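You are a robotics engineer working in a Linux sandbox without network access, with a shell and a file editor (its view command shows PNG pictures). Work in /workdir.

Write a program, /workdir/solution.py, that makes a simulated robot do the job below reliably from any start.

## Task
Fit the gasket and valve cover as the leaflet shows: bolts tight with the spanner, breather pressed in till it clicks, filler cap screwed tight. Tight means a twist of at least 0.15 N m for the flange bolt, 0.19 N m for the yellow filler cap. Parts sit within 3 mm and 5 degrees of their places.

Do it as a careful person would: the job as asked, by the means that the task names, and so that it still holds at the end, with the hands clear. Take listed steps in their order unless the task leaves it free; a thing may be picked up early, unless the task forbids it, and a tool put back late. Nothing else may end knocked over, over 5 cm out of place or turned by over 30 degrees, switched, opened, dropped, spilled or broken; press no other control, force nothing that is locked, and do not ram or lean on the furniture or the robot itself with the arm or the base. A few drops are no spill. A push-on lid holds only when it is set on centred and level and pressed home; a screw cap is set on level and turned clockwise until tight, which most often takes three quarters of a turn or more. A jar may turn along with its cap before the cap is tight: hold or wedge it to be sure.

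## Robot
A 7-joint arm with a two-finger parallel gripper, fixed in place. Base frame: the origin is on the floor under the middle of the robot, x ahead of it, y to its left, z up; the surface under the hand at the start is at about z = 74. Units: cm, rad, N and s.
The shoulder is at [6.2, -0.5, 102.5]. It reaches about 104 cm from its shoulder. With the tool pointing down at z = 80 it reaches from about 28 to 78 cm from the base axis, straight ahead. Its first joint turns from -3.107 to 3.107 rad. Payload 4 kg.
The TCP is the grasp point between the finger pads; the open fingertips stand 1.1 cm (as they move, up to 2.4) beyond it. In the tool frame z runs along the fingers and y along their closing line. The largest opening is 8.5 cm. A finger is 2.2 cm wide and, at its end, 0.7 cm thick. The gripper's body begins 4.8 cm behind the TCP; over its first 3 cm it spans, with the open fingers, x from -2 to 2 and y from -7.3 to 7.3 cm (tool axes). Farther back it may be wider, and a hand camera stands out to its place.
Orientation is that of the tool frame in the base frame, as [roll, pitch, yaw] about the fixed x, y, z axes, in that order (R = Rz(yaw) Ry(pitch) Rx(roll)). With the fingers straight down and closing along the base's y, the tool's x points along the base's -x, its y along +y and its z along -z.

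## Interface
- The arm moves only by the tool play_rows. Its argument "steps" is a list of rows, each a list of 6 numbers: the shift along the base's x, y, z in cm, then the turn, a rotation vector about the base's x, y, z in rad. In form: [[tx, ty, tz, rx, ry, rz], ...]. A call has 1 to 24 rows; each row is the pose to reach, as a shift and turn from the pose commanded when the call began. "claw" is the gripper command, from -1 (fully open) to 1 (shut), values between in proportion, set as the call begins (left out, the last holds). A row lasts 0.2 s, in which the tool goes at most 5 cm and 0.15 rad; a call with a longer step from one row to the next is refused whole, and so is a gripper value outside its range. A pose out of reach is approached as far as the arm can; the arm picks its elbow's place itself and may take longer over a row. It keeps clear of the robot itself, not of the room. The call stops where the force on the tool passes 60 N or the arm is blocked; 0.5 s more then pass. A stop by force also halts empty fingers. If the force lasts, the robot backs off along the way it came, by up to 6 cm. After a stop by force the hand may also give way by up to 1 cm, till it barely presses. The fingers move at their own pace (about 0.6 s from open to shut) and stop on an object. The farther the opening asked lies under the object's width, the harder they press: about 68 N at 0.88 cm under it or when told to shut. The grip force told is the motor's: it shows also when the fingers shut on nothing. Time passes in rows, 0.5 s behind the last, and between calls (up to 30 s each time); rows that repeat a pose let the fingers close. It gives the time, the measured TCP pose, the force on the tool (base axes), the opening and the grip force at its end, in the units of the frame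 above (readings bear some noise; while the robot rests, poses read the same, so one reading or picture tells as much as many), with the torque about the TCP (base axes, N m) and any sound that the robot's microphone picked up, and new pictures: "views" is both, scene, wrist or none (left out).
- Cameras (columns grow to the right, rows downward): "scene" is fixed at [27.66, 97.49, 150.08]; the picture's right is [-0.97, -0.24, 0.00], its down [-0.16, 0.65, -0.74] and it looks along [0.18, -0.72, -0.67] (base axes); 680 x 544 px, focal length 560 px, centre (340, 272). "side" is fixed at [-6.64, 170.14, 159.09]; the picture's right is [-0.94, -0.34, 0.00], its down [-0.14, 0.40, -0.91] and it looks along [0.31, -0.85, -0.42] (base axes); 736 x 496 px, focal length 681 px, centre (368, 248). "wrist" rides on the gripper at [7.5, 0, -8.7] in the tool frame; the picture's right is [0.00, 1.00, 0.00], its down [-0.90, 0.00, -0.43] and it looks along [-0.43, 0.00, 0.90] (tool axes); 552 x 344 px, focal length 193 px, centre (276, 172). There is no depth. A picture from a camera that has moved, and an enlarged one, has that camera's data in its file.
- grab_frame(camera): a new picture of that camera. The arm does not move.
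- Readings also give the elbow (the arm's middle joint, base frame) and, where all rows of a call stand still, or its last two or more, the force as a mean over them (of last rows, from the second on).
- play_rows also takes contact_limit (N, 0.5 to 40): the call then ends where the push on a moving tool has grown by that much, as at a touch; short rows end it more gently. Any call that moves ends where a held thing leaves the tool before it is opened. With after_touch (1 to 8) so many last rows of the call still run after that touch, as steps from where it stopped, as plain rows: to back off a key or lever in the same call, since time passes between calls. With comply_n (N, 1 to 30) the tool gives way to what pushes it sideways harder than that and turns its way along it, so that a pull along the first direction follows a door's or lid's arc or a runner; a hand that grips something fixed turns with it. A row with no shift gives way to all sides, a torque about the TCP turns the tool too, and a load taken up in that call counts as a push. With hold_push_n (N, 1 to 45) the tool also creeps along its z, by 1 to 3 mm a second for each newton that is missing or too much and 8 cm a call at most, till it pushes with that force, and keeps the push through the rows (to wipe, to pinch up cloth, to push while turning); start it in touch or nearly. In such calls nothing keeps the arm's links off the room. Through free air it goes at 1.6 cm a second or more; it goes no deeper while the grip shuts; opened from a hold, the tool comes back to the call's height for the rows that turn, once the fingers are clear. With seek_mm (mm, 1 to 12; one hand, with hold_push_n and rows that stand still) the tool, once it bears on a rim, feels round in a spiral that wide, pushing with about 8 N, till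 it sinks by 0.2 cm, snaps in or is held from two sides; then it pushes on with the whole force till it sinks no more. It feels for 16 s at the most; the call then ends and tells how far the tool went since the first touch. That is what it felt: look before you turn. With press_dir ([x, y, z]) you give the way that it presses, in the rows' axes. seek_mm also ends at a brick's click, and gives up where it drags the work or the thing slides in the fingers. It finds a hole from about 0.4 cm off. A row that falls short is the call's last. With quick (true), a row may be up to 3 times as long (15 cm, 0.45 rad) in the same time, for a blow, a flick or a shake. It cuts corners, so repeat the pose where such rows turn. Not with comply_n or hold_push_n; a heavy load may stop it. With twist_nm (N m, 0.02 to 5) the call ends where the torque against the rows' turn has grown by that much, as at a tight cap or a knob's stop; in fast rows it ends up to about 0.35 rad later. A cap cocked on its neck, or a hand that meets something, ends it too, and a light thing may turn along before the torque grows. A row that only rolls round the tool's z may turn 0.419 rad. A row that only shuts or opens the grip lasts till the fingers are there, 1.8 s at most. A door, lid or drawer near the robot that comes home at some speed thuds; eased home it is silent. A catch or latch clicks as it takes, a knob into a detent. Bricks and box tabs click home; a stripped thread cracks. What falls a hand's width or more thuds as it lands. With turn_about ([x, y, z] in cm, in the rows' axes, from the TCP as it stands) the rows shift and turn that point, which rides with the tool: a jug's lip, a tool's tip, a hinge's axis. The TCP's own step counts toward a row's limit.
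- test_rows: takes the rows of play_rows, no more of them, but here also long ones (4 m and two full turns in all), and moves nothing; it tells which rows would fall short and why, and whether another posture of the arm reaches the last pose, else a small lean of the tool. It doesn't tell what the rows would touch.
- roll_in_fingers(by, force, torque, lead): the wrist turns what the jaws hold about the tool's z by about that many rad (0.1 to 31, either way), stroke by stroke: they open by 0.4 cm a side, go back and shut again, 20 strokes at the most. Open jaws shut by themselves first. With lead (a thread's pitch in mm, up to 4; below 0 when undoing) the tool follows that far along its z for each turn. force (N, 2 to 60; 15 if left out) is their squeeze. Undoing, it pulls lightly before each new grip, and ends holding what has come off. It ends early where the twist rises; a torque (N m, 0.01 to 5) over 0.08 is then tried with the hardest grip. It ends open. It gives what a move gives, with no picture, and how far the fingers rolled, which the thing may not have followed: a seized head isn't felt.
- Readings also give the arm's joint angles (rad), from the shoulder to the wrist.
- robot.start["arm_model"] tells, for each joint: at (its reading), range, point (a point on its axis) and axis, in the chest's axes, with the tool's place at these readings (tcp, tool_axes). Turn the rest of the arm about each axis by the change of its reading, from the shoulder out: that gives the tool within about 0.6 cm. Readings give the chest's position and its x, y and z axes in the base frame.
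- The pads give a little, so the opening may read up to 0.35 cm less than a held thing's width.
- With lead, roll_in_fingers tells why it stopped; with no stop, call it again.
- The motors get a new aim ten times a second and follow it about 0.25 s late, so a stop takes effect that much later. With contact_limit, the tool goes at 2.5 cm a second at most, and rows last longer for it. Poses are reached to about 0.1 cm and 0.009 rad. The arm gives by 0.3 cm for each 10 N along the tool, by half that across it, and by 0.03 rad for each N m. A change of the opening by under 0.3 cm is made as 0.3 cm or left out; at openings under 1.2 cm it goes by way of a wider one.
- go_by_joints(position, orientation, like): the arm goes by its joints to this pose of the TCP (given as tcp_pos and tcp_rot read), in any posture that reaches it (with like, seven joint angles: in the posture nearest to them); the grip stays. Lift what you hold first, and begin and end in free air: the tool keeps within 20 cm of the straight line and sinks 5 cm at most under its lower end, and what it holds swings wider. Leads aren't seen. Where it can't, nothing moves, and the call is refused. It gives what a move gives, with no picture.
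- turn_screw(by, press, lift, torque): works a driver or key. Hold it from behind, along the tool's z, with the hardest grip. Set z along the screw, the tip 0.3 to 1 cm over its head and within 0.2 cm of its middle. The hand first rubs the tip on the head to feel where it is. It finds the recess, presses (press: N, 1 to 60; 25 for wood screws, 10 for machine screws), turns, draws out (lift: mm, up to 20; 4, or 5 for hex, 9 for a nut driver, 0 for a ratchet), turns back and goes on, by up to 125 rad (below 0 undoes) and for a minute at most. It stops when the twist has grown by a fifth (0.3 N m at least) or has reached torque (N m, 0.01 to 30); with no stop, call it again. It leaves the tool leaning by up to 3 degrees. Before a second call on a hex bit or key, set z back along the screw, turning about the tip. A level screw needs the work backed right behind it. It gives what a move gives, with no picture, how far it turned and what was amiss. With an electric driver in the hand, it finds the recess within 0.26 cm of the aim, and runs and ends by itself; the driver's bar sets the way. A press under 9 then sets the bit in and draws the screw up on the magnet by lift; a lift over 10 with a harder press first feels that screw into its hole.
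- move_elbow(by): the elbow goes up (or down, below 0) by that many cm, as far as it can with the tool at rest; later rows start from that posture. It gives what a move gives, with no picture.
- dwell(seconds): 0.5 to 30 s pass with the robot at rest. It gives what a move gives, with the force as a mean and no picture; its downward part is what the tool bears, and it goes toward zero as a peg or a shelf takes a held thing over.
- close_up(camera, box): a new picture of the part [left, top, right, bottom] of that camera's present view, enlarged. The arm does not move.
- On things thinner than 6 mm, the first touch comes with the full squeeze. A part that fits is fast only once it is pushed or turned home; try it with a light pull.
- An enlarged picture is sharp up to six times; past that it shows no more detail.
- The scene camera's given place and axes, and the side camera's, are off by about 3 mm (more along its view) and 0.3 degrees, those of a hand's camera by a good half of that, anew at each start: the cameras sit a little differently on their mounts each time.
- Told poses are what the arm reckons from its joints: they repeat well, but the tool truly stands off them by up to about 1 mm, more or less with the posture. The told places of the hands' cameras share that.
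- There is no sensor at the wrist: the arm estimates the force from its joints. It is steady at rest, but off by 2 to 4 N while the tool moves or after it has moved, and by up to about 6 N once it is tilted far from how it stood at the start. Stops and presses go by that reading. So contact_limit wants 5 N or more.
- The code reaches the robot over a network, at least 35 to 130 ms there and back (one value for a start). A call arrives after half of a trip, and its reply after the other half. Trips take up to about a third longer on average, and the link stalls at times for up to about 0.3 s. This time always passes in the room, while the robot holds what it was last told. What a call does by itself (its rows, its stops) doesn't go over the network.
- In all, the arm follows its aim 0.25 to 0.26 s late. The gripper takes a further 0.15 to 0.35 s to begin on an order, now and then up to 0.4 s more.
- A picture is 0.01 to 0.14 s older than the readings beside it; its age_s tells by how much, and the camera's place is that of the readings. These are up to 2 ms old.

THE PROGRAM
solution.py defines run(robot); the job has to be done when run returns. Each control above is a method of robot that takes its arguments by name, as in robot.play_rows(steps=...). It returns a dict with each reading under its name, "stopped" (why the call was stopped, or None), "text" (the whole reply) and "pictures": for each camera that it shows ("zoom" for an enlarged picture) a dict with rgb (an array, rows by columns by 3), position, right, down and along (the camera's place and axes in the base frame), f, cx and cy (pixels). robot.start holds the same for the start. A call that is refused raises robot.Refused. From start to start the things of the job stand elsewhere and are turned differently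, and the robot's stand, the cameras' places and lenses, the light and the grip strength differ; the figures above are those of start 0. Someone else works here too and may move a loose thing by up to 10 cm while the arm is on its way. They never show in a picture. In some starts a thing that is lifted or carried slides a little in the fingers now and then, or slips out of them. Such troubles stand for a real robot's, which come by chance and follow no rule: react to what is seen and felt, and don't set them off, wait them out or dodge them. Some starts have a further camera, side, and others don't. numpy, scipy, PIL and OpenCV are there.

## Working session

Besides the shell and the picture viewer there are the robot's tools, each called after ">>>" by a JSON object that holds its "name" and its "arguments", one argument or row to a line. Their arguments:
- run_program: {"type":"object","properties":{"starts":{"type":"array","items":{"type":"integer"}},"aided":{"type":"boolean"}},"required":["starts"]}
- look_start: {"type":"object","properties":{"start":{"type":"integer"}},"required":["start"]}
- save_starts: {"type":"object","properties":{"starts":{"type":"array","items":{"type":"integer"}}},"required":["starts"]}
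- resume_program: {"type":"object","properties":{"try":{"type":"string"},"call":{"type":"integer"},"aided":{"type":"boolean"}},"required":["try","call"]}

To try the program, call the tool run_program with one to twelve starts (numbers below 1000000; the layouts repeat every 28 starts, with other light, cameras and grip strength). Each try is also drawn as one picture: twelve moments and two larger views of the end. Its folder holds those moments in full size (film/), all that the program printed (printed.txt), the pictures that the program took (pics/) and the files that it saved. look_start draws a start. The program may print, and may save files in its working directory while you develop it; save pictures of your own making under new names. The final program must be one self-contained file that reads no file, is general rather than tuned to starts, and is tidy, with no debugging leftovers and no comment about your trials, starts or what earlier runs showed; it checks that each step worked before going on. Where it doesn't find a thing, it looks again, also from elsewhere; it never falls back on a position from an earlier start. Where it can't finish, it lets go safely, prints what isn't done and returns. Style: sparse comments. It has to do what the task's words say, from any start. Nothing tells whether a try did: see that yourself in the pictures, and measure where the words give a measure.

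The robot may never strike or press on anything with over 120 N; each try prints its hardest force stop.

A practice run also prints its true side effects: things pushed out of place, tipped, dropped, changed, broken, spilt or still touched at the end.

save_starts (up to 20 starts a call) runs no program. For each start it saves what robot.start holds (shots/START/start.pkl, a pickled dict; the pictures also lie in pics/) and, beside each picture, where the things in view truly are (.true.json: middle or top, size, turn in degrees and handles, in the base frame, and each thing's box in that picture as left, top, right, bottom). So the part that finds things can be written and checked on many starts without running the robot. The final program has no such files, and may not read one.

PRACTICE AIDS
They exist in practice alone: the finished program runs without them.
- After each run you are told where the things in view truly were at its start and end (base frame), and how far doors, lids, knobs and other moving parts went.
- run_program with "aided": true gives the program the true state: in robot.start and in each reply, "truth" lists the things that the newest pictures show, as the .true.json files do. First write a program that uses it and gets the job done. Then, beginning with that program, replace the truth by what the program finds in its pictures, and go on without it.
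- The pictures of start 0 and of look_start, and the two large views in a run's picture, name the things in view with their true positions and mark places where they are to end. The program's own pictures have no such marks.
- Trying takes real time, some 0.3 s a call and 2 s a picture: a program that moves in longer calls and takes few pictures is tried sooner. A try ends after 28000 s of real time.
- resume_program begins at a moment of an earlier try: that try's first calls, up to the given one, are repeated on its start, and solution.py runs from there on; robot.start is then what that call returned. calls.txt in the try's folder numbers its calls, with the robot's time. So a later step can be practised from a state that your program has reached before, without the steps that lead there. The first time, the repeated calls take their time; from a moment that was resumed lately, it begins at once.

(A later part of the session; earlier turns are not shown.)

```bash
cd /workdir && cat src/d_parts.py src/e_see.py
```

```text
# ---------------------------------------------------------------- how the things look

BENCH_COLOUR = np.array([0.430, 0.333, 0.237])


def ramp(x, zero, one):
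    return np.clip((x - zero) / (one - zero), 0, 1)


def hues(rgb):
    """Logarithms of red over green and of green over blue."""
    c = np.log(cv2.GaussianBlur(rgb.astype(np.float32), (0, 0), 0.6) + 3)
    return c[..., 0] - c[..., 1], c[..., 1] - c[..., 2]


def brightness(rgb):
    level = cv2.GaussianBlur(rgb.astype(np.float32).mean(-1), (0, 0), 0.5)
    return level / (np.percentile(level[::4, ::4], 75) + 1)


def green_cue(rgb):
    u, v = hues(rgb)
    return ramp(u, -0.12, -0.35) * (v > -0.05)


def yellow_cue(rgb):
    u, v = hues(rgb)
    return ramp(1 - 1.5 * np.exp(-v), 0.0, 0.3) * ramp(v - 1.3 * u, 0.02, 0.2)


def grey_cue(rgb):
    u, v = hues(rgb)
    return ramp(np.abs(u) + np.abs(v), 0.5, 0.15)


def metal_cue(rgb):
    return grey_cue(rgb) * ramp(brightness(rgb), 0.25, 0.5)


def black_cue(rgb):
    return grey_cue(rgb) * ramp(brightness(rgb), 0.95, 0.65)


def cork_cue(rgb):
    u, v = hues(rgb)
    return ramp(u + v, 0.66, 0.82) * ramp(v - u, 0.0, 0.1) * ramp(v - u, 0.5, 0.35)


def hole_cue(rgb):
    return -1.2 * np.log(brightness(rgb) + 0.35)


def dark_cue(rgb):
    u, v = hues(rgb)
    return 2 * hole_cue(rgb) - np.abs(u) - np.abs(v)


def finger_cue(rgb):
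    return 2.0 * np.dstack(hues(rgb) + (0.5 * np.log(brightness(rgb) + 0.5),))


def any_edge(rgb):
    return 3.5 * np.dstack(hues(rgb) + (np.log(brightness(rgb) + 0.4),))


# ---------------------------------------------------------------- the things' shapes, in cm

def finger_pieces(width, pose):
    h, tip, pieces = width / 2, fingertip(width), []
    arc = np.linspace(0, np.pi / 2, 5)
    edge = [(s * (0.65 + 0.45 * np.cos(a)), tip - 0.45 + 0.45 * np.sin(a)) for s in (-1, 1) for a in arc]
    edge += [(-1.1, tip - 3.75), (1.1, tip - 3.75)]
    for side in (np.array([1, -1, 1]), np.ones(3)):
        pieces += [side * [(x, y, z) for x, z in edge for y in (h, h + 0.65)],
                   side * np.vstack([cuboid((-0.75, h + 0.6, tip - 4), (0.75, h + 1.3, tip - 1.2)),
                                     cuboid((-0.75, h + 0.6, tip - 4), (0.75, h + 1.1, tip - 0.65))]),
                   side * cuboid((-1.4, h + 0.1, tip - 6.5), (1.4, h + 3.3, tip - 4.2)),
                   side * cuboid((-2.0, h + 0.1, tip - 8.0), (2.0, h + 1.4, tip - 3.8))]
    return [pose(piece) for piece in pieces]


BOLT_HOLES = np.array([[-6.4, 9.5], [6.4, -5.5], [-6.4, -9.5], [6.4, 5.5]])


def ears(low, high, radius=1.15):
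    return [np.vstack([post(x, y, [(low, radius), (high, radius)], 24),
                       cuboid((0.7 * x, y - 0.95, low), (x, y + 0.95, high))]) for x, y in BOLT_HOLES]


HEAD_HEIGHT = 7.8
HEAD = Shape([cuboid((-5.5, -13, -6.5), (5.5, 13, 0), 0.2)] + ears(-2.0, 0, 1.12), metal_cue,
             [circle([x, y, 0], 0.37) for x, y in BOLT_HOLES], hole_cue)

GASKET_THICK = 0.3
GASKET = Shape([cuboid((-5.4, -12.9, 0), (-4.05, 12.9, 0.3)) * s for s in ([1, 1, 1], [-1, 1, 1])]
               + [cuboid((-5.4, 11.35, 0), (5.4, 12.9, 0.3)) * s for s in ([1, 1, 1], [1, -1, 1])]
               + ears(0, 0.3, 1.17), any_edge)

BOSS_HEIGHT = 3.4
FILLER = np.array([0.0, 8.1, 4.4])
GROMMET = np.array([0.0, -8.6, 4.0])
COVER = Shape([cuboid((-4.55, -11.8, 0), (4.55, 11.8, 3.4), 0.2), cuboid((-5.4, -12.9, 0), (5.4, 12.9, 0.5), 0.15),
               cuboid((-2, -4.3, 3), (2, 3.7, 5.4), 0.2), post(*FILLER[:2], [(3, 2.1), (FILLER[2], 2.05)])]
              + ears(0, BOSS_HEIGHT, 1.12), metal_cue,
              [circle([x, y, BOSS_HEIGHT], 0.39) for x, y in BOLT_HOLES] + [circle(GROMMET, 1.03)], hole_cue)

# A bolt's x runs from the underside of its flange to its tip, the breather's from its shoulder down its spigot.
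BOLT = Shape([rod([(-0.82, 0.574), (-0.1, 0.574)], 6), rod([(-0.12, 0.66), (0, 0.66)]),
              rod([(0, 0.28), (4.2, 0.28), (4.3, 0.19)])], yellow_cue)
BOLT_HEAD = Shape(BOLT.pieces[:2], yellow_cue)
BREATHER = Shape([rod([(-2.0, 0.92), (0, 0.92)]), rod([(0, 0.585), (1.05, 0.585), (1.2, 0.47)]),
                  rod([(-3.0, 0.43), (-1.9, 0.43)]), rod([(-3.4, 0.41), (-2.97, 0.515)])], dark_cue)

CAP_RIM = np.array([(2.4 + 0.2 * np.cos(6 * a)) * heading(a) for a in np.radians(np.arange(-30, 31, 6))] + [(0, 0, 0)])
CAP = Shape([np.vstack([CAP_RIM + Z * 1.02, CAP_RIM + Z * 2.08]) @ rot(Z * k * np.pi / 3) for k in range(6)]
            + [cuboid((-2.14, -0.56, 2), (2.14, 0.56, 3.38), 0.2), post(0, 0, [(0, 1.35), (0.25, 1.58), (1.1, 1.58)])],
            yellow_cue)


def face(outline):
    return np.array([(x, y, 0.0) for x, y in outline])


# The spanner's sides mirror the bench, so only its top counts. Its origin lies between the jaws, its shaft along -x.
JAW_ANGLE = np.radians(15)
JAWS = [face(o) * [1, s, 1] @ rot(Z * JAW_ANGLE).T for s in (-1, 1) for o in (
    [(-1.24, 0), (-1.24, 0.54), (-0.47, 1.02), (-0.47, 0)], [(-0.47, 0.3), (-0.47, 1.02), (-0.22, 0.52)],
    [(-0.47, 0.52), (-0.47, 1.02), (0.24, 1.06), (0.82, 0.77), (0.89, 0.52)])]
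SPANNER = Shape(JAWS + [face([(-14.1, -0.3), (-14.1, 0.3), (-1.1, 0.5), (-1.1, -0.5)]), circle([-14.8, 0, 0], 0.77)],
                grey_cue)

# The leaflet's upper corner, from the middle of its foot.
LEAFLET = np.array([12.7, 21.0, 27.7])

BLOCK = Shape(rims=[circle([0, y, 0], 0.35) for y in (-6, -2, 2, 6)], rim_cue=hole_cue)

TABLE = 74.0
FLAT_FREEDOM = (1.0, 1.0, 0, 0, 0, 0.25)
ABOUT, OVER = Pose(R=rot(Z * np.pi)), Pose(R=rot(X * np.pi))


class Part:
    """A loose thing: its shape, what makes it stand out, how well it must fit, and the ways it usually lies."""

    def __init__(self, name, shape, cue, sure, rests, count=1):
        self.name, self.shape, self.cue, self.sure, self.rests, self.count = name, shape, cue, sure, rests, count
        self.size = np.ptp(shape.points, axis=0).max()
        self.large = self.size > 20
        self.round = shape in (BOLT, BREATHER)
        self.freedom = np.add(FLAT_FREEDOM, (0, 0, 0, 0.4 * (shape is BOLT), 0, 0))
        self.askew = self.freedom + (0, 0, 0.3, 0.08 * (shape not in (SPANNER, BREATHER)), 0.08, 0)
        self.skin, self.normals = skin(shape.pieces, 240 if self.large else 120)

    def twins(self, pose):
        """The poses in which it would show much the same outline."""
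        turns = np.arange(12) * np.pi / 6 if self.shape is CAP else (0, np.pi)
        sides = (Pose(), OVER) if self.shape in (CAP, SPANNER) else (Pose(),)
        middle = Pose(self.shape.middle * (X + Z))
        return [pose * middle * side * Pose(R=rot(Z * a)) * middle.inv() for side in sides for a in turns]

    def plain(self, pose):
        """The pose without a roll that makes no difference or cannot be seen."""
        if self.shape is GASKET:
            return pose if pose.R[2, 2] > 0 else pose * Pose(GASKET_THICK * Z) * OVER
        if not self.round and self.shape is not SPANNER:
            return pose
        x = pose.R[:, 0]
        y = unit(np.cross(Z, x) + 1e-6 * pose.R[:, 1]) * (1 if self.round else np.sign(pose.R[2, 2]))
        return Pose(pose.p, np.column_stack([x, y, np.cross(x, y)]))

    def apart(self, a, b):
        """How far the thing's ends lie apart between two poses."""
        points = self.shape.points * (X if self.round else 1)
        return np.linalg.norm(a(points) - b(points), axis=1).max()

    def boxes(self, pose):
        return [(pose, piece.min(0), piece.max(0)) for piece in self.shape.pieces + self.shape.rims[-1:]]


gasket = Part("gasket", GASKET, cork_cue, 0.5, [Pose(Z * (TABLE + z)) for z in (1.4, HEAD_HEIGHT, 0)])
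cover = Part("cover", COVER, metal_cue, 0.5, [Pose(Z * TABLE)])
bolt = Part("bolt", BOLT, yellow_cue, 0.7, [Pose(Z * (TABLE + 0.66), rot(Y * 0.09))], len(BOLT_HOLES))
spanner = Part("spanner", SPANNER, grey_cue, 0.55,
               [Pose(Z * (TABLE + z)) * side for z in (2.03, 0.48) for side in (Pose(), OVER)])
breather = Part("breather", BREATHER, black_cue, 0.6, [Pose(Z * (TABLE + 0.93))])
cap = Part("filler cap", CAP, yellow_cue, 0.75, [Pose(Z * TABLE)])
PARTS = (gasket, cover, bolt, spanner, breather, cap)


# ---------------------------------------------------------------- seeing

def find_plate(views):
    """The green plate under the cylinder head, its x pointing away from the robot; or None."""
    step, half = 0.5, (80, 100)
    frame = Pose([30, 0, TABLE + 0.8])
    plans = [view.plan(frame, half, step) for view in views]
    green = np.mean([green_cue(rgb) * seen for rgb, seen in plans], 0).astype(np.float32)
    gx, gy = np.meshgrid(*[np.arange(-44, 45) * step] * 2)
    best, found = 0.12, None
    for yaw in np.radians(np.arange(0, 180, 3)):
        u, v = np.abs(gx * np.cos(yaw) + gy * np.sin(yaw)), np.abs(gy * np.cos(yaw) - gx * np.sin(yaw))
        rim = (u < 9) & (v < 14) & ((u > 5.4) | (v > 12.7))
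        kernel = np.where(rim, 1.0, -1.0 * ((u < 12) & (v < 17))) / rim.sum()
        _, score, _, spot = cv2.minMaxLoc(cv2.filter2D(green, -1, kernel, borderType=cv2.BORDER_CONSTANT))
        if score > best:
            p = frame(np.r_[np.array(spot) * step - half, 0])
            best, found = score, flat(p, bearing(p) + wrap(yaw - bearing(p), np.pi))
    return found


def find_leaflet(view, top):
    """The leaflet's stand behind the head, or None."""
    white = (grey_cue(view.rgb) * brightness(view.rgb)).astype(np.float32)
    along = np.linspace(-0.9, 0.9, 12)
    border = np.array([(a, s) for a in along for s in (-1, 1)] + [(s, a) for a in along for s in (-1, 1)])
    outward = np.trunc(border) * [0.025, 0.035]
    places = np.stack(np.meshgrid(np.arange(10, 34, 0.7), np.arange(-22, 22, 0.7), [0]), -1).reshape(-1, 1, 3)
    best, found = 0.2, None
    for yaw in np.arange(-0.4, 0.41, 0.03):
        inner, outer = (sample(white, view.project(top(places + flat(ORIGIN, yaw)(
            np.outer(b[:, 0], LEAFLET * Y) + np.outer(b[:, 1] + 1, LEAFLET * (X + Z) / 2)))))
            for b in (border - outward, border + outward))
        score = np.clip(inner - outer, -0.6, 0.6).mean(1)
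        if score.max() > best:
            best, found = score.max(), top * flat(places[score.argmax(), 0], yaw)
    say('leaflet', best)  # DEV
    return found


def calibrate(finger_fits, block_fits):
    """The hand camera's true place against its told one, and the pose of the block that it saw."""
    block = block_fits[0].pose
    wobble = np.array([0.03] * 3 + [0.0008] * 3)
    prior = np.r_[[0.2] * 3, [0.004] * 3, 1, 1, 0.3, 1e-4, 1e-4, 0.1, np.tile(wobble, len(block_fits))]

    def misses(x):
        x = x * prior
        poses = [f.edges[0].view.tool for f in finger_fits]
        poses += [block * nudge(x[6:12]) * nudge(d) for d in x[12:].reshape(-1, 6)]
        out = [x / prior]
        for fit, pose in zip(finger_fits + block_fits, poses):
            for e in fit.edges:
                moved = e.view.pose * (e.view.told * nudge(x[:6])).inv() * pose
                good = np.sqrt(e.weight) * (np.abs(e.misses(fit.pose)) < 1.5)
                out.append(e.misses(moved) * good * 6 / np.sqrt(len(good) + 20))
        return np.concatenate(out)

    x = least_squares(misses, np.zeros(len(prior)), diff_step=1e-4, method="lm").x * prior
    return nudge(x[:6]), block * nudge(x[6:12])


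def find(view, part, area, hiding=()):
    """The fits of what looks like the part in a view, lying in area (frame, half sizes)."""
    shape = part.shape
    fits = []
    for score, pose in spot(view, shape, part.rests[0], part.cue, area, hiding, part.count + 1):
        if score < 0.3:
            break
        fit = max((Fit([view], shape, pose.turned(Z * a, pose(shape.middle)), part.freedom,
                       1.5 if part is cover else 0.5, hiding) for a in (0, np.pi)), key=lambda f: f.quality)
        fit.score = score * fit.quality
        if fit.quality > 0.4:
            fits.append(fit)
    return fits


def coloured(views, part, pose):
    """The share of a part's upper faces that shows its colour."""
    places = [view.project(pose(part.skin[part.normals[:, 2] > 0.9])) for view in views]
    return np.concatenate([lookup(part.cue(view.rgb), uv)[view.inside(uv)] for view, uv in zip(views, places)]).mean()


def lettering(views, pose):
    """What speaks for or against the filler cap lying so, by the dark print where it would bear its word."""
    word = pose * Pose([0, 1.3, 2.1])
    facing, view = max(((unit(view.pose.p - word.p) @ word.R[:, 2], view) for view in views), key=lambda v: v[0])
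    red = view.plan(word, (0.9, 0.4), 0.03)[0][..., 0]
    return (facing > 0.6) * (min(np.mean(red < 0.6 * np.percentile(red, 75)), 0.3) - 0.12)


def identify(views, part, guesses, hiding):
    """The best fit of a part near any of the guesses, whichever way round it lies."""
    def best(poses, reach):
        fits = [Fit(views, part.shape, pose, part.askew, reach, hiding) for pose in poses]
        return max(fits, key=lambda fit: fit.quality + (part is cap and lettering(views, fit.pose)))

    rough = best([twin for guess in guesses for twin in part.twins(guess)], 1.5 if part is cover else 0.6)
    return best(part.twins(rough.pose), 0.4)


def hexagon(view, middle, across):
    """The bearing of a corner of the level hexagon at middle."""
    step, half = 0.01, 1.0
    level = np.log(view.plan(Pose(middle), (half, half), step)[0] + 20.0)
    gx, gy = (gaussian_filter(level, (1.4, 1.4, 0), order=o) for o in ((0, 1, 0), (1, 0, 0)))
    tensor = gaussian_filter(((gx + 1j * gy) ** 2).sum(2), 1.0)
    tensor = np.dstack([tensor.real, tensor.imag]).astype(np.float32)
    facing = np.repeat(np.pi / 6 + np.arange(6) * np.pi / 3, 9)
    points = (across / 2 + 1j * np.tile(np.linspace(-0.25, 0.25, 9), 6)) * np.exp(1j * facing)

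    def clarity(centres, yaw, scale):
        at = (np.reshape(centres, (-1, 1)) + scale * points * np.exp(1j * yaw)) / step
        seen = sample(tensor, np.dstack([at.real, at.imag]) + round(half / step))
        edge = seen[..., 0] * np.cos(2 * (facing + yaw)) + seen[..., 1] * np.sin(2 * (facing + yaw))
        return np.log1p(np.sqrt(np.maximum(edge, 0)) / 0.015).mean(1)

    grid = np.arange(-0.04, 0.041, 0.02)
    centres = (grid + 1j * grid[:, None]).ravel()
    tries = [(yaw, scale) for yaw in np.arange(0, np.pi / 3, 0.04) for scale in (0.97, 1.0, 1.03)]
    scores = np.array([clarity(centres, *t) for t in tries])
    k, c = np.unravel_index(scores.argmax(), scores.shape)
    x = np.r_[centres[c].real, centres[c].imag, tries[k]]
    return minimize(lambda x: -clarity(x[0] + 1j * x[1], *x[2:])[0], x, method="Nelder-Mead",
                    options=dict(initial_simplex=np.vstack([x, x + 0.012 * np.eye(4)]), xatol=5e-4)).x[2]
```

```bash
cd /workdir && cat dev/lg.sh; cat exp/mix.py; for s in 27 41; do echo == $s; grep -E '^# (laid|TROUBLE|head|INJECT)' runs/027_start$s/log.txt | cut -c1-260 | head -14; done; echo; grep -h '^# laid gasket' runs/02[67]*/log.txt | cut -c1-200
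```

```text
#!/bin/bash
# lg.sh RUN_START fromMark toMark [pattern]
n=${1%_*}; s=${1#*_}; f=$(ls -d /workdir/runs/$(printf %03d $n)_start$s /workdir/runs/$(printf %03d $n)_start${s}_* 2>/dev/null | head -1)/log.txt
sed -n "/^MARK $2 /,/^MARK $3 /p" $f | grep -E "${4:-^(#|MARK)}" | cut -c1-${W:-200}
_steps = dev_steps
def dev_steps(job, steps):
    p = tru('cover')[0][0] if tru('cover') else [t['centre'] for t in job.arm.robot.start['truth'] if 'cover' in t['name']][0]
    if any(np.hypot(p[0] - x, p[1] - y) < 0.5 for x, y in ((74.4, 41.1), (78.6, 43.8), (60.6, 41.5), (65.0, 35.0))):
        DEV['feel'] = DEV['top'] = 1
    else:
        INJECT.update({'gasket': .15, 'cover': .1, 'bolt': .1, 'spanner': .06, 'breather': .12, 'filler cap': .12, 'decay': .4})
    return _steps(job, steps)
== 27
# head <[56.95, 9.99, 81.8] [0.0, 0.0, 0.1]> 0.87 corr <[-0.08, 0.05, 0.31] [0.2, -0.1, -0.1]> block <[-17.49, 0.02, -5.5] [-0.0, -0.0, -0.0]>
# laid gasket <[0.01, 0.05, 0.3] [0.0, -1.8, -0.0]> <[0.02, 0.1, 0.0] [0.0, 0.0, -0.1]> 0.93 0.832811 0.11 0.54 gas(0,0,0;0) [([57.0, 10.1, 82.0], -90.0, 0)]
# TROUBLE lay the gasket the gasket does not lie on its seat
# TROUBLE lay the gasket the gasket was not gripped
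# TROUBLE lay the gasket the gasket was not gripped
# TROUBLE lay the gasket the gasket was not gripped
# TROUBLE lay the gasket the gasket was not gripped
# TROUBLE lay the gasket the gasket does not come free
# TROUBLE lay the gasket the gasket was not gripped
# TROUBLE lay the gasket the gasket was not gripped
== 41
# head <[57.0, 14.95, 81.8] [0.0, 0.0, -0.1]> 0.82 corr <[0.03, -0.02, 0.35] [-0.1, 0.0, 0.0]> block <[-17.51, -0.0, -5.56] [-0.0, 0.0, 0.0]>
# INJECT gasket 0.58
# TROUBLE lay the gasket the gasket slipped out of the fingers
# laid gasket <[-0.02, -0.01, 0.19] [-0.9, -1.0, 0.1]> <[-0.08, -0.04, 0.0] [0.0, 0.0, 0.2]> 0.93 0.83380747 0.14 0.48 gas(0,0,0;0) [([56.9, 14.9, 82.0], -90.0, 0)]
# TROUBLE lay the gasket the gasket does not lie on its seat
# TROUBLE lay the gasket the gasket was not gripped
# TROUBLE lay the gasket the gasket was not gripped
# TROUBLE lay the gasket the gasket was not gripped
# TROUBLE lay the gasket the gasket was not gripped
# TROUBLE lay the gasket the gasket does not come free
# TROUBLE lay the gasket the gasket was not gripped

# laid gasket <[0.04, 0.04, 0.03] [-0.3, -0.5, -0.2]> <[0.03, 0.04, 0.0] [0.0, 0.0, -0.3]> 0.48 0.12 0.14 gas(0,0,0;0) [([72.0, 5.0, 82.0], -90.0, 0)]
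# laid gasket <[-0.02, -0.07, 0.03] [0.2, 0.1, 0.0]> <[-0.01, -0.02, 0.0] [0.0, 0.0, 0.0]> 0.67 0.02 0.11 gas(1,0,0;0) [([62.0, 15.0, 82.0], -90.0, 0)]
# laid gasket <[-0.01, 0.09, -0.1] [0.1, -0.3, 0.1]> <[-0.03, 0.05, 0.0] [0.0, 0.0, 0.2]> 0.56 0.1 0.17 gas(0,0,0;0) [([62.0, 15.0, 82.0], -90.0, 0)]
# laid gasket <[-0.01, -0.04, 0.1] [-0.1, 0.4, 0.0]> <[0.0, -0.0, 0.0] [0.0, 0.0, 0.1]> 0.62 0.02 0.17 gas(1,0,0;0) [([57.0, 10.0, 82.0], -90.0, 0)]
# laid gasket <[-0.01, -0.03, 0.08] [-0.0, 0.1, 0.3]> <[-0.02, -0.0, 0.0] [0.0, 0.0, 0.3]> 0.62 0.08 0.1 gas(1,-1,0;0) [([67.0, 24.9, 82.0], -90.0, 0)]
# laid gasket <[-0.03, -0.07, 0.1] [-0.1, 0.2, -0.1]> <[0.0, -0.02, 0.0] [0.0, 0.0, 0.0]> 0.56 0.03 0.16 gas(-1,0,0;0) [([61.9, 10.0, 82.0], -90.0, 0)]
# laid gasket <[-0.04, -0.09, 0.09] [-0.2, -0.4, 0.2]> <[-0.05, -0.09, 0.0] [0.0, 0.0, 0.2]> 0.63 0.13 0.18 gas(0,1,0;0) [([67.0, 19.9, 82.0], -90.0, 0)]
# laid gasket <[0.03, 0.09, 0.06] [0.2, 0.1, -0.1]> <[0.04, 0.07, 0.0] [0.0, 0.0, -0.1]> 0.51 0.1 0.11 gas(0,0,0;0) [([72.0, 15.1, 82.0], -90.0, 0)]
# laid gasket <[0.02, 0.05, 0.08] [-0.1, -0.3, 0.0]> <[0.02, 0.04, 0.0] [0.0, 0.0, 0.0]> 0.93 0.8363178 0.04 0.12 gas(0,0,0;0) [([72.0, 5.0, 82.0], -90.0, 0)]
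# laid gasket <[0.01, 0.05, 0.3] [0.0, -1.8, -0.0]> <[0.02, 0.1, 0.0] [0.0, 0.0, -0.1]> 0.93 0.832811 0.11 0.54 gas(0,0,0;0) [([57.0, 10.1, 82.0], -90.0, 0)]
# laid gasket <[0.01, 0.05, -0.01] [0.1, -0.2, 0.3]> <[0.01, 0.06, 0.0] [0.0, 0.0, 0.3]> 0.95 0.81140906 0.11 0.06 gas(0,0,0;0) [([62.0, 15.0, 82.0], -90.0, 0)]
# laid gasket <[0.03, -0.05, 0.07] [0.2, 0.1, 0.2]> <[0.04, -0.0, 0.0] [0.0, 0.0, 0.1]> 0.94 0.863769 0.08 0.13 gas(0,-1,0;0) [([67.0, 14.9, 82.0], -90.0, 0)]
# laid gasket <[0.02, 0.08, 0.03] [0.3, 0.4, -0.0]> <[0.02, 0.1, 0.0] [0.0, 0.0, -0.1]> 0.93 0.8411858 0.12 0.13 gas(0,0,0;0) [([62.0, 10.1, 82.0], -90.0, 0)]
# laid gasket <[-0.02, -0.01, 0.19] [-0.9, -1.0, 0.1]> <[-0.08, -0.04, 0.0] [0.0, 0.0, 0.2]> 0.93 0.83380747 0.14 0.48 gas(0,0,0;0) [([56.9, 14.9, 82.0], -90.0, 0)]
# laid gasket <[-0.02, 0.0, 0.06] [0.1, 0.2, 0.1]> <[-0.01, 0.06, 0.0] [0.0, 0.0, 0.1]> 0.91 0.84766376 0.07 0.12 gas(-1,1,0;0) [([50.9, -36.7, 82.0], -135.0, 0)]
# laid gasket <[-0.01, -0.02, -0.04] [-0.2, -0.3, -0.1]> <[-0.0, -0.05, 0.0] [0.0, 0.0, -0.1]> 0.93 0.8312167 0.06 0.12 gas(0,1,0;0) [([56.9, 5.0, 82.0], -90.0, 0)]
# laid gasket <[0.04, 0.01, -0.0] [-1.0, -0.3, -0.0]> <[0.02, -0.04, 0.0] [0.0, 0.0, -0.0]> 0.92 0.85563797 0.04 0.27 gas(0,0,0;0) [([29.7, -58.0, 82.0], -135.0, 0)]
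# laid gasket <[-0.03, 0.03, 0.02] [0.1, -0.3, 0.0]> <[-0.02, 0.04, 0.0] [0.0, 0.0, 0.0]> 0.94 0.8086049 0.05 0.07 gas(1,-1,0;0) [([36.7, 50.9, 82.0], -45.0, 0)]
# laid gasket <[-0.01, -0.1, -0.02] [-0.1, 0.3, -0.0]> <[-0.02, -0.11, 0.0] [0.0, 0.0, 0.0]> 0.94 0.8666742 0.11 0.07 gas(1,-1,0;0) [([72.0, 4.9, 82.0], -90.0, 0)]
# laid gasket <[0.04, 0.09, 0.06] [-0.0, -0.0, -0.1]> <[0.05, 0.08, 0.0] [0.0, 0.0, -0.1]> 0.93 0.85451156 0.11 0.06 gas(0,0,0;0) [([72.0, 15.1, 82.0], -90.0, 0)]
```

```bash
cd /workdir && cat src/c_fit.py | sed -n 60,200p
```

```text
    at = np.clip(np.round(uv), 0, np.array(mask.shape[1::-1]) - 1).astype(int)
    return mask[at[..., 1], at[..., 0]]


def outline(view, pose, pieces):
    """Points on the outline of the pieces, and the outward normals in the picture."""
    points, normals = [], []
    for piece in pieces:
        uv = view.project(pose(piece))
        loop = cv2.convexHull(uv.astype(np.float32), returnPoints=False)[:, 0]
        loop = np.r_[loop, loop[0]]
        sides = np.diff(uv[loop], axis=0)
        run = np.r_[0, np.cumsum(np.linalg.norm(sides, axis=1) + 1e-9)]
        n = int(np.clip(run[-1] / 4, 14, 300))
        at = (np.arange(n) + 0.5) * run[-1] / n
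        points.append(np.column_stack([np.interp(at, run, piece[loop, k]) for k in range(3)]))
        normals.append(unit(sides[np.searchsorted(run, at) - 1][:, ::-1] * [1, -1] + 1e-9))
    points, normals = np.vstack(points), np.vstack(normals)
    uv, body = view.project(pose(points)), shadow(view, [pose(piece) for piece in pieces])
    keep = view.inside(uv, 2) & ~lookup(body, uv + 2 * normals) & ~lookup(body, uv + 4 * normals)
    return points[keep], normals[keep]


class Edges:
    """Where a picture shows an edge near each outline point."""

    def __init__(self, view, image, pose, pieces, reach, hidden):
        points, normals = outline(view, pose, pieces)
        keep = ~lookup(hidden, view.project(pose(points)))
        self.view, self.points, self.normals = view, points[keep], normals[keep]
        self.found, self.weight, self.scale = np.zeros((0, 2)), np.zeros(0), 1.0
        if not keep.any():
            return
        world = pose(self.points)
        uv = view.project(world)
        self.scale = view.f / np.median((world - view.pose.p) @ view.pose.R[:, 2])
        span = float(np.clip(reach * self.scale, 2.5, 60))
        side = self.normals[:, None, ::-1] * [1, -1]

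        def across(picture, middle, along):
            line = middle[:, None] + along[:, None] * self.normals[:, None]
            return sum(sample(picture, line + k * side).astype(np.float32) for k in (-1.5, -0.5, 0.5, 1.5)) / 4

        along = np.arange(-np.ceil(span) - 3, np.ceil(span) + 3.1, 0.5)
        profile = across(image, uv, along)
        fall, drop = (profile[:, 6 - k:len(along) - 6 - k] - profile[:, 6 + k:len(along) - 6 + k] for k in (2, 5))
        if profile.ndim == 3:
            fall, drop = np.linalg.norm(fall, axis=2), np.linalg.norm(drop, axis=2)
        along, fall = along[7:-7], fall + 0.5 * drop
        peak = (fall[:, 1:-1] >= fall[:, :-2]) & (fall[:, 1:-1] > fall[:, 2:])
        liking = peak * np.sqrt(np.maximum(fall[:, 1:-1], 0)) * np.exp(-0.4 * (along / span) ** 2)
        rows, best = np.arange(len(uv)), liking.argmax(1)
        self.found = uv + along[best, None] * self.normals
        self.weight = np.clip(drop[rows, best + 1], 0, 1) ** 2 * (liking.max(1) > 0)

        # The edge lies where half of the outer colour is mixed in, whatever the shading inside.
        colours = across(view.rgb, self.found, np.arange(-3.25, 3.3, 0.5))
        inner, outer = colours[:, :2].mean(1), colours[:, -2:].mean(1)
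        tone = unit(inner + 3)
        axis = outer - inner - 0.95 * tone * np.sum((outer - inner) * tone, 1, keepdims=True)
        mix = np.einsum("nkc,nc->nk", colours - inner[:, None], axis)
        mix /= np.sum((outer - inner) * axis, 1, keepdims=True) + 1e-3
        self.found += np.clip(3.5 - 0.5 * np.clip(mix, 0, 1).sum(1, keepdims=True), -1.5, 1.5) * self.normals

    def misses(self, pose):
        return np.sum((self.view.project(pose(self.points)) - self.found) * self.normals, 1)


def nudge(x):
    return Pose(x[:3], rot(x[3:]))


class Fit:
    """The pose of a shape in some views; freedom is how far it may be off along and round its own axes.

    quality is the share of the outline that lies on an edge.
    """

    def __init__(self, views, shape, guess, freedom, reach=0.5, hiding=(), finest=0.05):
        freedom = np.array(freedom, float)
        free = np.flatnonzero(freedom)
        layers = []
        for view in views:
            hidden = shadow(view, list(hiding) + finger_pieces(view.opening, view.tool), 4)
            if shape.cue is finger_cue:
                hidden[:] = False
            layers += [(view, cue(view.rgb).astype(np.float32), pieces, hidden)
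                       for cue, pieces in ((shape.cue, shape.pieces), (shape.rim_cue, shape.rims)) if cue]
        x = np.zeros(6)
        for r in np.geomspace(reach, finest, 6):
            self.edges = [Edges(view, image, guess * nudge(x), pieces, r, hidden)
                          for view, image, pieces, hidden in layers]
            weight = np.concatenate([e.weight for e in self.edges])
            spread = np.concatenate([np.full(len(e.weight), max(0.3 * r * e.scale, 0.5)) for e in self.edges])
            for _ in range(4):
                miss = self.misses(guess * nudge(x)) / spread
                J = np.column_stack([(self.misses(guess * nudge(x + 1e-4 * np.eye(6)[k])) / spread - miss) / 1e-4
                                     for k in free])
                w = 0.25 * weight / (1 + miss ** 2 / 2) ** 2
                stiff = freedom[free] ** -2.0
                x[free] -= np.linalg.solve(J.T @ (w[:, None] * J) + np.diag(stiff), J.T @ (w * miss) + stiff * x[free])
        self.pose = guess * nudge(x)
        on_edge = (np.abs(self.misses(self.pose)) < 2.5 * spread) & (weight > 0.2)
        self.quality = on_edge.sum() / max(len(on_edge), 20)
        dev_fit(self, views)  # DEV

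    def misses(self, pose):
        return np.concatenate([e.misses(pose) for e in self.edges])


def spot(view, shape, rest, cue, area, hiding=(), count=1):
    """Likely poses of a shape that lies as rest says, anywhere in area (frame, half sizes), best first."""
    frame, half = area
    pieces = shape.placed(rest)
    low, high = np.vstack(pieces).min(0), np.vstack(pieces).max(0)
    middle, size = (low + high) / 2, np.linalg.norm((high - low)[:2])
    step = 0.25 if size > 20 else 0.1
    frame = frame.at_height(middle[2] + 0.2 * (high[2] - low[2]))
    xs, ys = (np.arange(-round(h / step), round(h / step) + 1) * step for h in half)
    uv = view.project(frame(np.stack(np.meshgrid(xs, ys, [0]), -1)[:, :, 0]))
    image = cue(view.rgb) * ~shadow(view, list(hiding) + finger_pieces(view.opening, view.tool), 2)
    plan = sample(image.astype(np.float32), uv) * view.inside(uv)
    n = int(size / 2 / step) + 7
    angles = np.arange(0, 2 * np.pi, min(0.17, 4 * step / size))
    best, turn = np.full(plan.shape, -1.0), np.zeros(plan.shape)
    for angle in angles:
        body = np.zeros((2 * n + 1,) * 2, np.uint8)
        for piece in pieces:
            xy = ((piece - middle) @ rot(Z * angle).T)[:, :2] / step + n
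            cv2.fillConvexPoly(body, cv2.convexHull(np.round(xy * 16).astype(np.int32)), 1, shift=4)
        ring = cv2.dilate(body, cv2.getStructuringElement(cv2.MORPH_ELLIPSE, (11, 11))) - body
        score = cv2.filter2D(plan, -1, body / body.sum() - ring / ring.sum(), borderType=cv2.BORDER_CONSTANT)
        turn[score > best], best = angle, np.maximum(best, score)
    found = []
    for _ in range(count):
        _, score, _, (col, row) = cv2.minMaxLoc(best)
        pose = frame * flat([xs[col], ys[row], middle[2] - frame.p[2]], turn[row, col]) * Pose(-middle) * rest
        found.append((score, pose))
        xy = ((np.vstack(pieces) - middle) @ rot(Z * turn[row, col]).T)[:, :2] / step + (col, row)
        cv2.fillConvexPoly(best, cv2.convexHull(np.round(xy).astype(np.int32)), -1)
    return found
```

```bash
cd /workdir && W=330 dev/lg.sh 27_27 2r 3 '^# ([0-9]|grasp|TROUBLE|rest|aside)' | head -34
```

```text
# rest 0.09 gas(1,0,0;0)
# grasp gasket 21 2 2.25 <[-4.72, -4.3, 2.46] [127.3, 127.3, 0.0]> hover <[0.06, -0.12, 0.0] [0.0, 0.0, 0.1]> 0.62
# 80 166.3 play {'contact_limit': 10} [52.23, 5.71, 85.29] [-3.142, -0.002, 1.572] F [-0.1, 1.6, 2.1] T [-0.32, -0.01, 0.06] o 2.32 0.0 stopped in row 2: the force on the tool changed by as much as was asked 
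# TROUBLE lay the gasket the gasket was not gripped
# rest 0.23 gas(1,0,0;0)
# grasp gasket 20 2 2.25 <[-4.72, 4.3, 2.46] [127.3, -127.3, 0.0]> hover <[0.06, 0.05, 0.0] [0.0, 0.0, -0.2]> 0.75
# 95 192.5 play {'contact_limit': 10} [52.2, 14.39, 85.33] [-3.142, 0.0, -1.569] F [0.8, 0.6, 1.5] T [-0.22, 0.24, 0.07] o 2.32 0.1 stopped in row 2: the force on the tool changed by as much as was asked 
# TROUBLE lay the gasket the gasket was not gripped
# rest 0.09 gas(1,0,0;0)
# grasp gasket 27 3 2.25 <[4.72, 0.0, 2.46] [127.3, -127.3, 0.0]> hover <[-0.06, 0.1, 0.0] [0.0, 0.0, 0.2]> 0.57
# 111 225.5 play {'claw': 0.76} [61.43, 10.22, 84.29] [3.133, -0.002, -1.569] F [-3.1, 1.1, 1.2] T [-0.2, 0.07, 0.12] o 1.68 45.2  ['mean force: [-2.6, 0.99, 1.21]']
# TROUBLE lay the gasket the gasket was not gripped
# rest 0.21 gas(0,-1,0;0)
# grasp gasket 26 3 2.25 <[-4.72, -4.3, 2.46] [127.3, -127.3, 0.0]> hover <[0.04, 0.03, 0.0] [0.0, 0.0, 0.0]> 0.8
# 125 251.1 play {'contact_limit': 10} [52.21, 5.83, 85.06] [-3.137, 0.0, -1.569] F [-2.9, 0.3, 3.1] T [-0.21, -0.25, 0.15] o 2.24 0.0 stopped in row 3: the force on the tool changed by as much as was asked 
# TROUBLE lay the gasket the gasket was not gripped
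# rest 0.21 gas(0,-1,0;0)
# grasp gasket 29 3 2.25 <[4.72, 0.0, 2.46] [127.3, 127.3, 0.0]> hover <[-0.02, -0.01, 0.0] [0.0, 0.0, -0.0]> 0.71
# TROUBLE lay the gasket the gasket does not come free
# rest 0.23 gas(0,-1,0;0)
# grasp gasket 21 2 2.25 <[-4.72, -4.3, 2.46] [127.3, 127.3, 0.0]> hover <[0.02, -0.14, 0.0] [0.0, 0.0, 0.1]> 0.63
# 157 303.2 play {'contact_limit': 10} [52.13, 5.72, 85.07] [3.142, 0.003, 1.571] F [-0.9, 0.8, 0.1] T [-0.17, -0.12, 0.16] o 2.2 0.1 stopped in row 3: the force on the tool changed by as much as was asked 
# TROUBLE lay the gasket the gasket was not gripped
# rest 0.21 gas(0,-1,0;0)
# grasp gasket 20 2 2.25 <[-4.72, 4.3, 2.46] [127.3, -127.3, 0.0]> hover <[0.05, 0.07, 0.0] [0.0, 0.0, 0.0]> 0.72
# 172 329.3 play {'contact_limit': 10} [52.14, 14.29, 85.0] [3.14, 0.002, -1.567] F [-0.8, -0.7, 0.3] T [0.05, -0.17, 0.11] o 2.2 0.1 stopped in row 3: the force on the tool changed by as much as was asked 
# TROUBLE lay the gasket the gasket was not gripped
```

```bash
cd /workdir && grep -n '^PIC' runs/027_start27/log.txt | sed -n 40,62p | cut -c1-100; cat dev/pv.py
```

```text
100:PIC 40 wrist ['pictures', 'measure', 'locate', 'take']
101:PIC 41 wrist ['pictures', 'measure', 'locate', 'take']
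106:PIC 42 wrist ['pictures', 'grasp', 'take', 'lay_gasket']
107:PIC 43 wrist ['pictures', 'grasp', 'take', 'lay_gasket']
118:PIC 44 wrist ['pictures', 'measure', 'locate', 'take']
119:PIC 45 wrist ['pictures', 'measure', 'locate', 'take']
122:PIC 46 wrist ['pictures', 'measure', 'locate', 'take']
123:PIC 47 wrist ['pictures', 'measure', 'locate', 'take']
129:PIC 48 wrist ['pictures', 'grasp', 'take', 'lay_gasket']
130:PIC 49 wrist ['pictures', 'grasp', 'take', 'lay_gasket']
141:PIC 50 wrist ['pictures', 'measure', 'locate', 'take']
142:PIC 51 wrist ['pictures', 'measure', 'locate', 'take']
145:PIC 52 wrist ['pictures', 'measure', 'locate', 'take']
146:PIC 53 wrist ['pictures', 'measure', 'locate', 'take']
152:PIC 54 wrist ['pictures', 'grasp', 'take', 'lay_gasket']
153:PIC 55 wrist ['pictures', 'grasp', 'take', 'lay_gasket']
165:PIC 56 wrist ['pictures', 'measure', 'locate', 'take']
166:PIC 57 wrist ['pictures', 'measure', 'locate', 'take']
169:PIC 58 wrist ['pictures', 'measure', 'locate', 'take']
170:PIC 59 wrist ['pictures', 'measure', 'locate', 'take']
175:PIC 60 wrist ['pictures', 'grasp', 'take', 'lay_gasket']
176:PIC 61 wrist ['pictures', 'grasp', 'take', 'lay_gasket']
187:PIC 62 wrist ['pictures', 'measure', 'locate', 'take']
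# usage: pv.py RUN n1 n2 a-b ... [-c cols] [-k scale] [-raw]
exec(open('/workdir/dev/u.py').read())
a=sys.argv[1:];cols=3;k=1.0;raw=False
if '-c' in a: i=a.index('-c');cols=int(a[i+1]);del a[i:i+2]
if '-k' in a: i=a.index('-k');k=float(a[i+1]);del a[i:i+2]
if '-raw' in a: a.remove('-raw');raw=True
ims=[];run=None
for t in a:
    if '_' in t:
        n,s=t.split('_');run=os.path.basename(glob.glob('/workdir/runs/%03d_start%s'%(int(n),s))[0] if glob.glob('/workdir/runs/%03d_start%s'%(int(n),s)) else glob.glob('/workdir/runs/%03d_*'%int(n))[0]);F={}
        try:
            f=open(rundir(run)+'/fits.pkl','rb')
            while True:
                rec,q,p,R=pickle.load(f)
                for m in {r[0] for r in rec}: F[m]=([r for r in rec if r[0]==m],q)
        except (EOFError,FileNotFoundError): pass
        N=len(glob.glob(rundir(run)+'/v[0-9]*.pkl'))
        continue
    ns=range(N-int(t[1:])+1,N+1) if t[0]=='L' else range(int(t.split('-')[0]),int(t.split('-')[-1])+1)
    for n in ns:
        v=pic(run,n);kk=k*552/v.rgb.shape[1] if v.rgb.shape[0]<400 else k*344/v.rgb.shape[0]*1.28
        im=cv2.resize(v.rgb,None,fx=kk,fy=kk,interpolation=cv2.INTER_CUBIC if kk>=1 else cv2.INTER_AREA);q=''
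        if n in F and not raw:
            q='%.2f'%F[n][1]
            for _,P,Q,W in F[n][0]:
                for p,qq,w in zip(P,Q,W):
                    good=w>.2 and np.linalg.norm(p-qq)<2
                    cv2.circle(im,tuple(np.round(((p+.5)*kk-.5)*16).astype(int).tolist()),12,(0,255,0) if good else (255,0,0),-1,cv2.LINE_AA,4)
        h=int(344*k);o=max(0,(im.shape[0]-h)//2);im=im[o:o+h]
        ims.append(lab(im,'%s #%d %s %s'%(run[9:],n,[w for w in v.who if w not in('tiles','<listcomp>')][0],q)))
show(ims,cols)
```

```bash
cd /workdir && python3 dev/pv.py 27_27 38-43 -c 3 -k 0.9 -raw
```

```text
(no output)
```

View /workdir/dev/v.png

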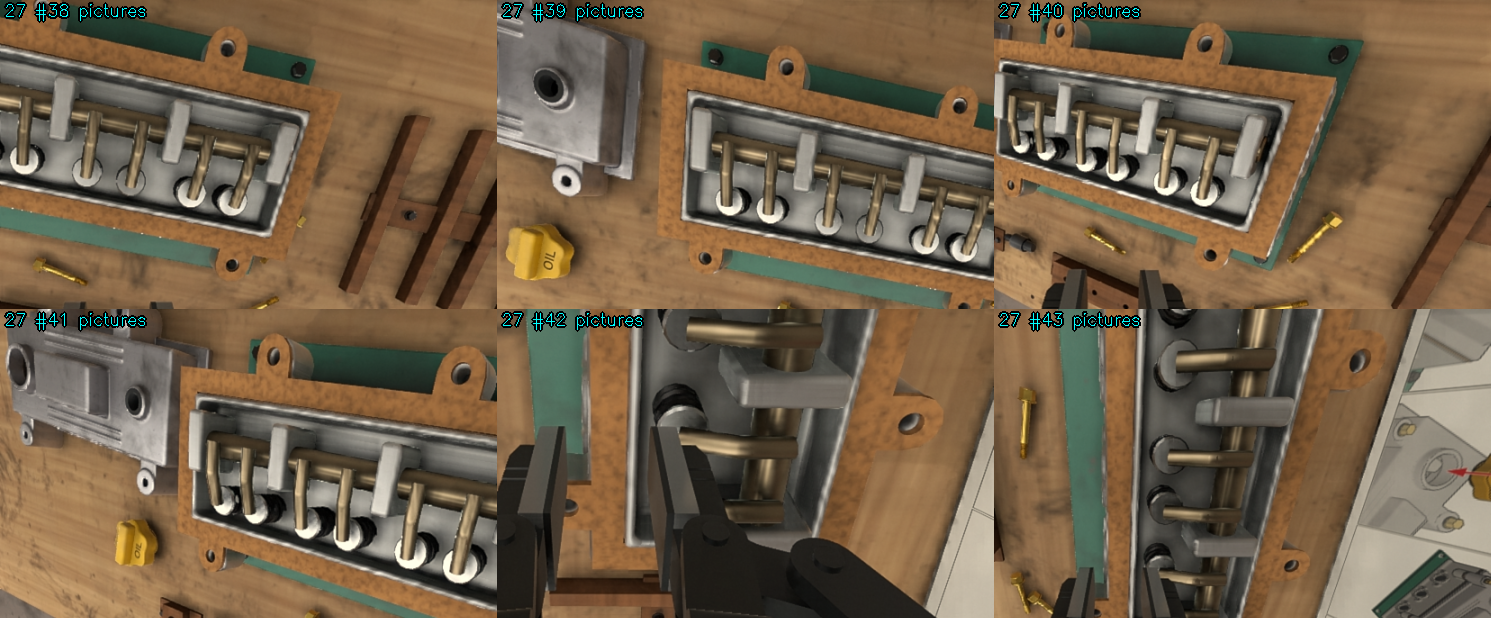

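```bash
cd /workdir && W=150 dev/lg.sh 27_19 4 8 '^(MARK|# (rolled|down|over|TROUBLE|SEEK|aim))' | awk '{printf "%s | ", $0} /MARK|down/{print ""}' | cut -c1-900
```

```text
MARK 4 100 put in bolt 1 cpu 32 | 
# aim bol(-2,-1,0;5) [-0.04, 0.06, 0.3] | # SEEK [0.03, 0.02, 0.0] | # over 0.0 [0.23, 0.83, 0.0, 1.03, 0.0, 1.28, 0.52] | # rolled 10.4 False | # rolled 10.4 False | # rolled 10.4 False | # rolled 1.82 True | # rolled 0.0 True | # down [0.0, 0.0, 0.02] [0.06, 0.06, -0.04] 0.88 bol(1,1,0;0) | 
MARK 5 165 put in bolt 2 cpu 35 | 
# aim bol(0,1,1;1) [0.02, -0.0, 0.27] | # over 0.06 [-0.01, 1.19, 0.0, 0.26, -0.0, 1.63, 0.52] | # rolled 0.04 True | # rolled 0.04 True | # down [0.0, 0.0, 0.55] [0.03, 0.01, 0.47] 0.99 bol(0,1,5;0) | 
MARK 6 199 put in bolt 3 cpu 37 | 
# aim bol(0,0,0;0) [0.01, 0.03, 0.29] | # over 0.0 [-0.08, 0.79, 0.0, 1.11, 0.0, 1.24, 0.52] | # rolled 10.4 False | # rolled 10.4 False | # rolled 10.4 False | # rolled 2.29 True | # rolled 0.02 True | # down [0.0, 0.0, 0.02] [0.01, -0.01, 0.12] 0.62 bol(0,1,0;0) | 
MARK 7 245 put in bolt 4 cpu 40 | 
# TROUBLE put in bolt 4 the bolt is no longer where it was | MARK 7r 256 put in bolt 4 cpu 43 | 
# aim bol(0,0,-1;0) [0.02, -0.0, 0.31] | # over 0.08 [0.14, 1.2, 0.0, 0.25, -0.0, 1.61, 0.52] | # rolled 1.05 False | # rolled 1.05 False | # rolled 1.05 False | # rolled 1.05 False | # rolled 1.05 False | # rolled 1.05 False | # rolled 1.05 False | # rolled 1.05 False | # rolled 1.05 False | # rolled 1.05 False | # rolled 1.05 False | # rolled 1.05 False | # rolled 1.05 False | # rolled 1.05 False | # rolled 1.05 False | # rolled 1.05 False | # rolled 1.05 False | # rolled 1.05 False | # rolled 1.05 False | # rolled 1.05 False | # rolled 1.05 False | # rolled 1.05 False | # rolled 1.05 False | # rolled 1.05 False |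 # rolled 1.05 False | # rolled 1.05 False | # rolled 1.05 False | # rolled 1.05 False | # rolled 1.05 False | # rolled 1.05 False | # rolled 1.05 False | # rolled 0.84 True | # rolled 0.0 True | # down [0.0, 0.0, 0.02] [0.02, 0.01, -0.06] 0.99 bol(1,1,0;0) | 
MARK 8 367 tighten bolt 1 cpu 48 | 
```

```bash
cd /workdir && grep -h '^# down' runs/02[67]*/log.txt | awk '{print $6,$7,$8,$9,$10}' | tr '\n' ';' | cut -c1-3500
```

```text
[0.05, 0.0, 0.1] 0.82 bol(0,1,0;0);[0.03, 0.03, -0.09] 1.0 bol(1,1,0;0);[0.02, 0.01, 0.0] 0.9 bol(1,1,0;0);[0.03, 0.05, -0.08] 1.0 bol(0,1,0;0);[0.05, 0.02, -0.0] 0.84 bol(1,0,0;0);[0.02, -0.02, -0.04] 0.58 bol(0,0,0;0);[-0.02, 0.02, -0.03] 1.0 bol(0,0,0;0);[0.04, -0.0, -0.07] 0.99 bol(1,0,0;0);[-0.03, 0.05, -0.02] 0.94 bol(0,1,0;0);[-0.03, 0.04, 0.02] 0.99 bol(0,0,0;0);[-0.04, 0.05, 0.04] 1.0 bol(0,1,0;0);[-0.03, 0.03, -0.01] 1.0 bol(0,0,0;0);[-0.02, -0.05, 0.02] 1.0 bol(1,-1,0;0);[0.02, -0.01, -0.03] 1.0 bol(1,-1,0;0);[0.06, -0.0, 0.0] 0.77 bol(1,-1,0;0);[0.05, -0.01, 0.04] 0.68 bol(1,-1,0;0);[-0.04, 0.03, -0.03] 1.0 bol(1,0,0;0);[0.01, 0.06, -0.0] 0.95 bol(0,0,0;0);[-0.01, 0.08, -0.02] 1.0 bol(0,0,0;0);[-0.03, 0.01, -0.07] 1.0 bol(1,0,0;0);[0.03, -0.08, 0.1] 0.81 bol(0,-1,0;0);[0.03, -0.01, -0.09] 0.52 bol(1,-1,0;0);[0.05, -0.09, -0.04] 0.81 bol(1,-1,0;0);[-0.02, -0.04, -0.05] 1.0 bol(0,-1,0;0);[-0.05, 0.09, 0.14] 1.0 bol(-1,1,0;0);[0.02, 0.04, 0.32] 0.48 bol(-1,2,0;0);[-0.03, 0.1, 0.13] 1.0 bol(-1,1,0;0);[-0.12, 0.1, -0.0] 0.6 bol(-1,2,0;0);[0.06, 0.06, -0.04] 0.88 bol(1,1,0;0);[0.03, 0.01, 0.47] 0.99 bol(0,1,5;0);[0.01, -0.01, 0.12] 0.62 bol(0,1,0;0);[0.02, 0.01, -0.06] 0.99 bol(1,1,0;0);[0.04, 0.01, 0.08] 0.8 bol(1,1,0;0);[-0.04, -0.04, 0.0] 0.99 bol(0,0,0;0);[-0.05, 0.02, 0.02] 0.99 bol(0,1,0;0);[-0.02, -0.02, -0.05] 0.92 bol(0,0,0;0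);[0.05, -0.0, -0.02] 0.77 bol(1,0,0;0);[0.03, 0.02, -0.11] 1.0 bol(1,0,0;0);[0.04, 0.03, -0.13] 1.0 bol(1,0,0;0);[0.05, 0.02, -0.05] 0.62 bol(1,0,0;0);[-0.01, -0.02, -0.05] 1.0 bol(0,0,0;0);[0.07, 0.03, -0.02] 0.52 bol(1,0,0;0);[0.08, 0.02, -0.07] 0.44 bol(1,0,0;0);[-0.16, -0.05, -0.02] 1.0 bol(-2,1,0;0);[-0.05, -0.01, -0.1] 0.99 bol(-1,0,0;0);[-0.09, -0.07, -0.1] 0.83 bol(0,-1,0;0);[0.03, 0.09, -0.12] 1.0 bol(1,1,0;0);[0.03, 0.02, -0.03] 0.46 bol(1,0,0;0);[0.04, 0.05, 0.08] 0.59 bol(1,1,0;0);[0.03, 0.04, -0.14] 0.98 bol(1,0,0;0);[-0.05, 0.0, 0.14] 0.51 bol(0,1,0;0);[-0.06, 0.04, 0.07] 1.0 bol(-1,0,0;0);[-0.07, 0.05, 0.07] 1.0 bol(0,0,0;0);[-0.05, 0.0, 0.14] 0.49 bol(-1,0,0;0);[-0.04, 0.09, -0.01] 1.0 bol(1,1,0;0);[-0.03, 0.03, 0.04] 1.0 bol(1,1,0;0);[-0.06, 0.05, 0.01] 1.0 bol(0,1,0;0);[-0.02, 0.0, -0.0] 1.0 bol(1,0,0;0);[-0.04, -0.05, -0.03] 1.0 bol(0,-1,0;0);[-0.0, -0.02, -0.06] 0.98 bol(1,-1,0;0);[-0.03, -0.02, -0.08] 1.0 bol(1,-1,0;0);[-0.02, -0.03, -0.06] 1.0 bol(0,-1,0;0);[0.02, 0.01, -0.12] 1.0 bol(1,0,0;0);[0.06, -0.01, -0.15] 0.74 bol(1,1,0;0);[0.04, 0.02, -0.11] 0.99 bol(1,0,0;0);[0.05, 0.03, -0.08] 0.99 bol(1,1,0;0);
```

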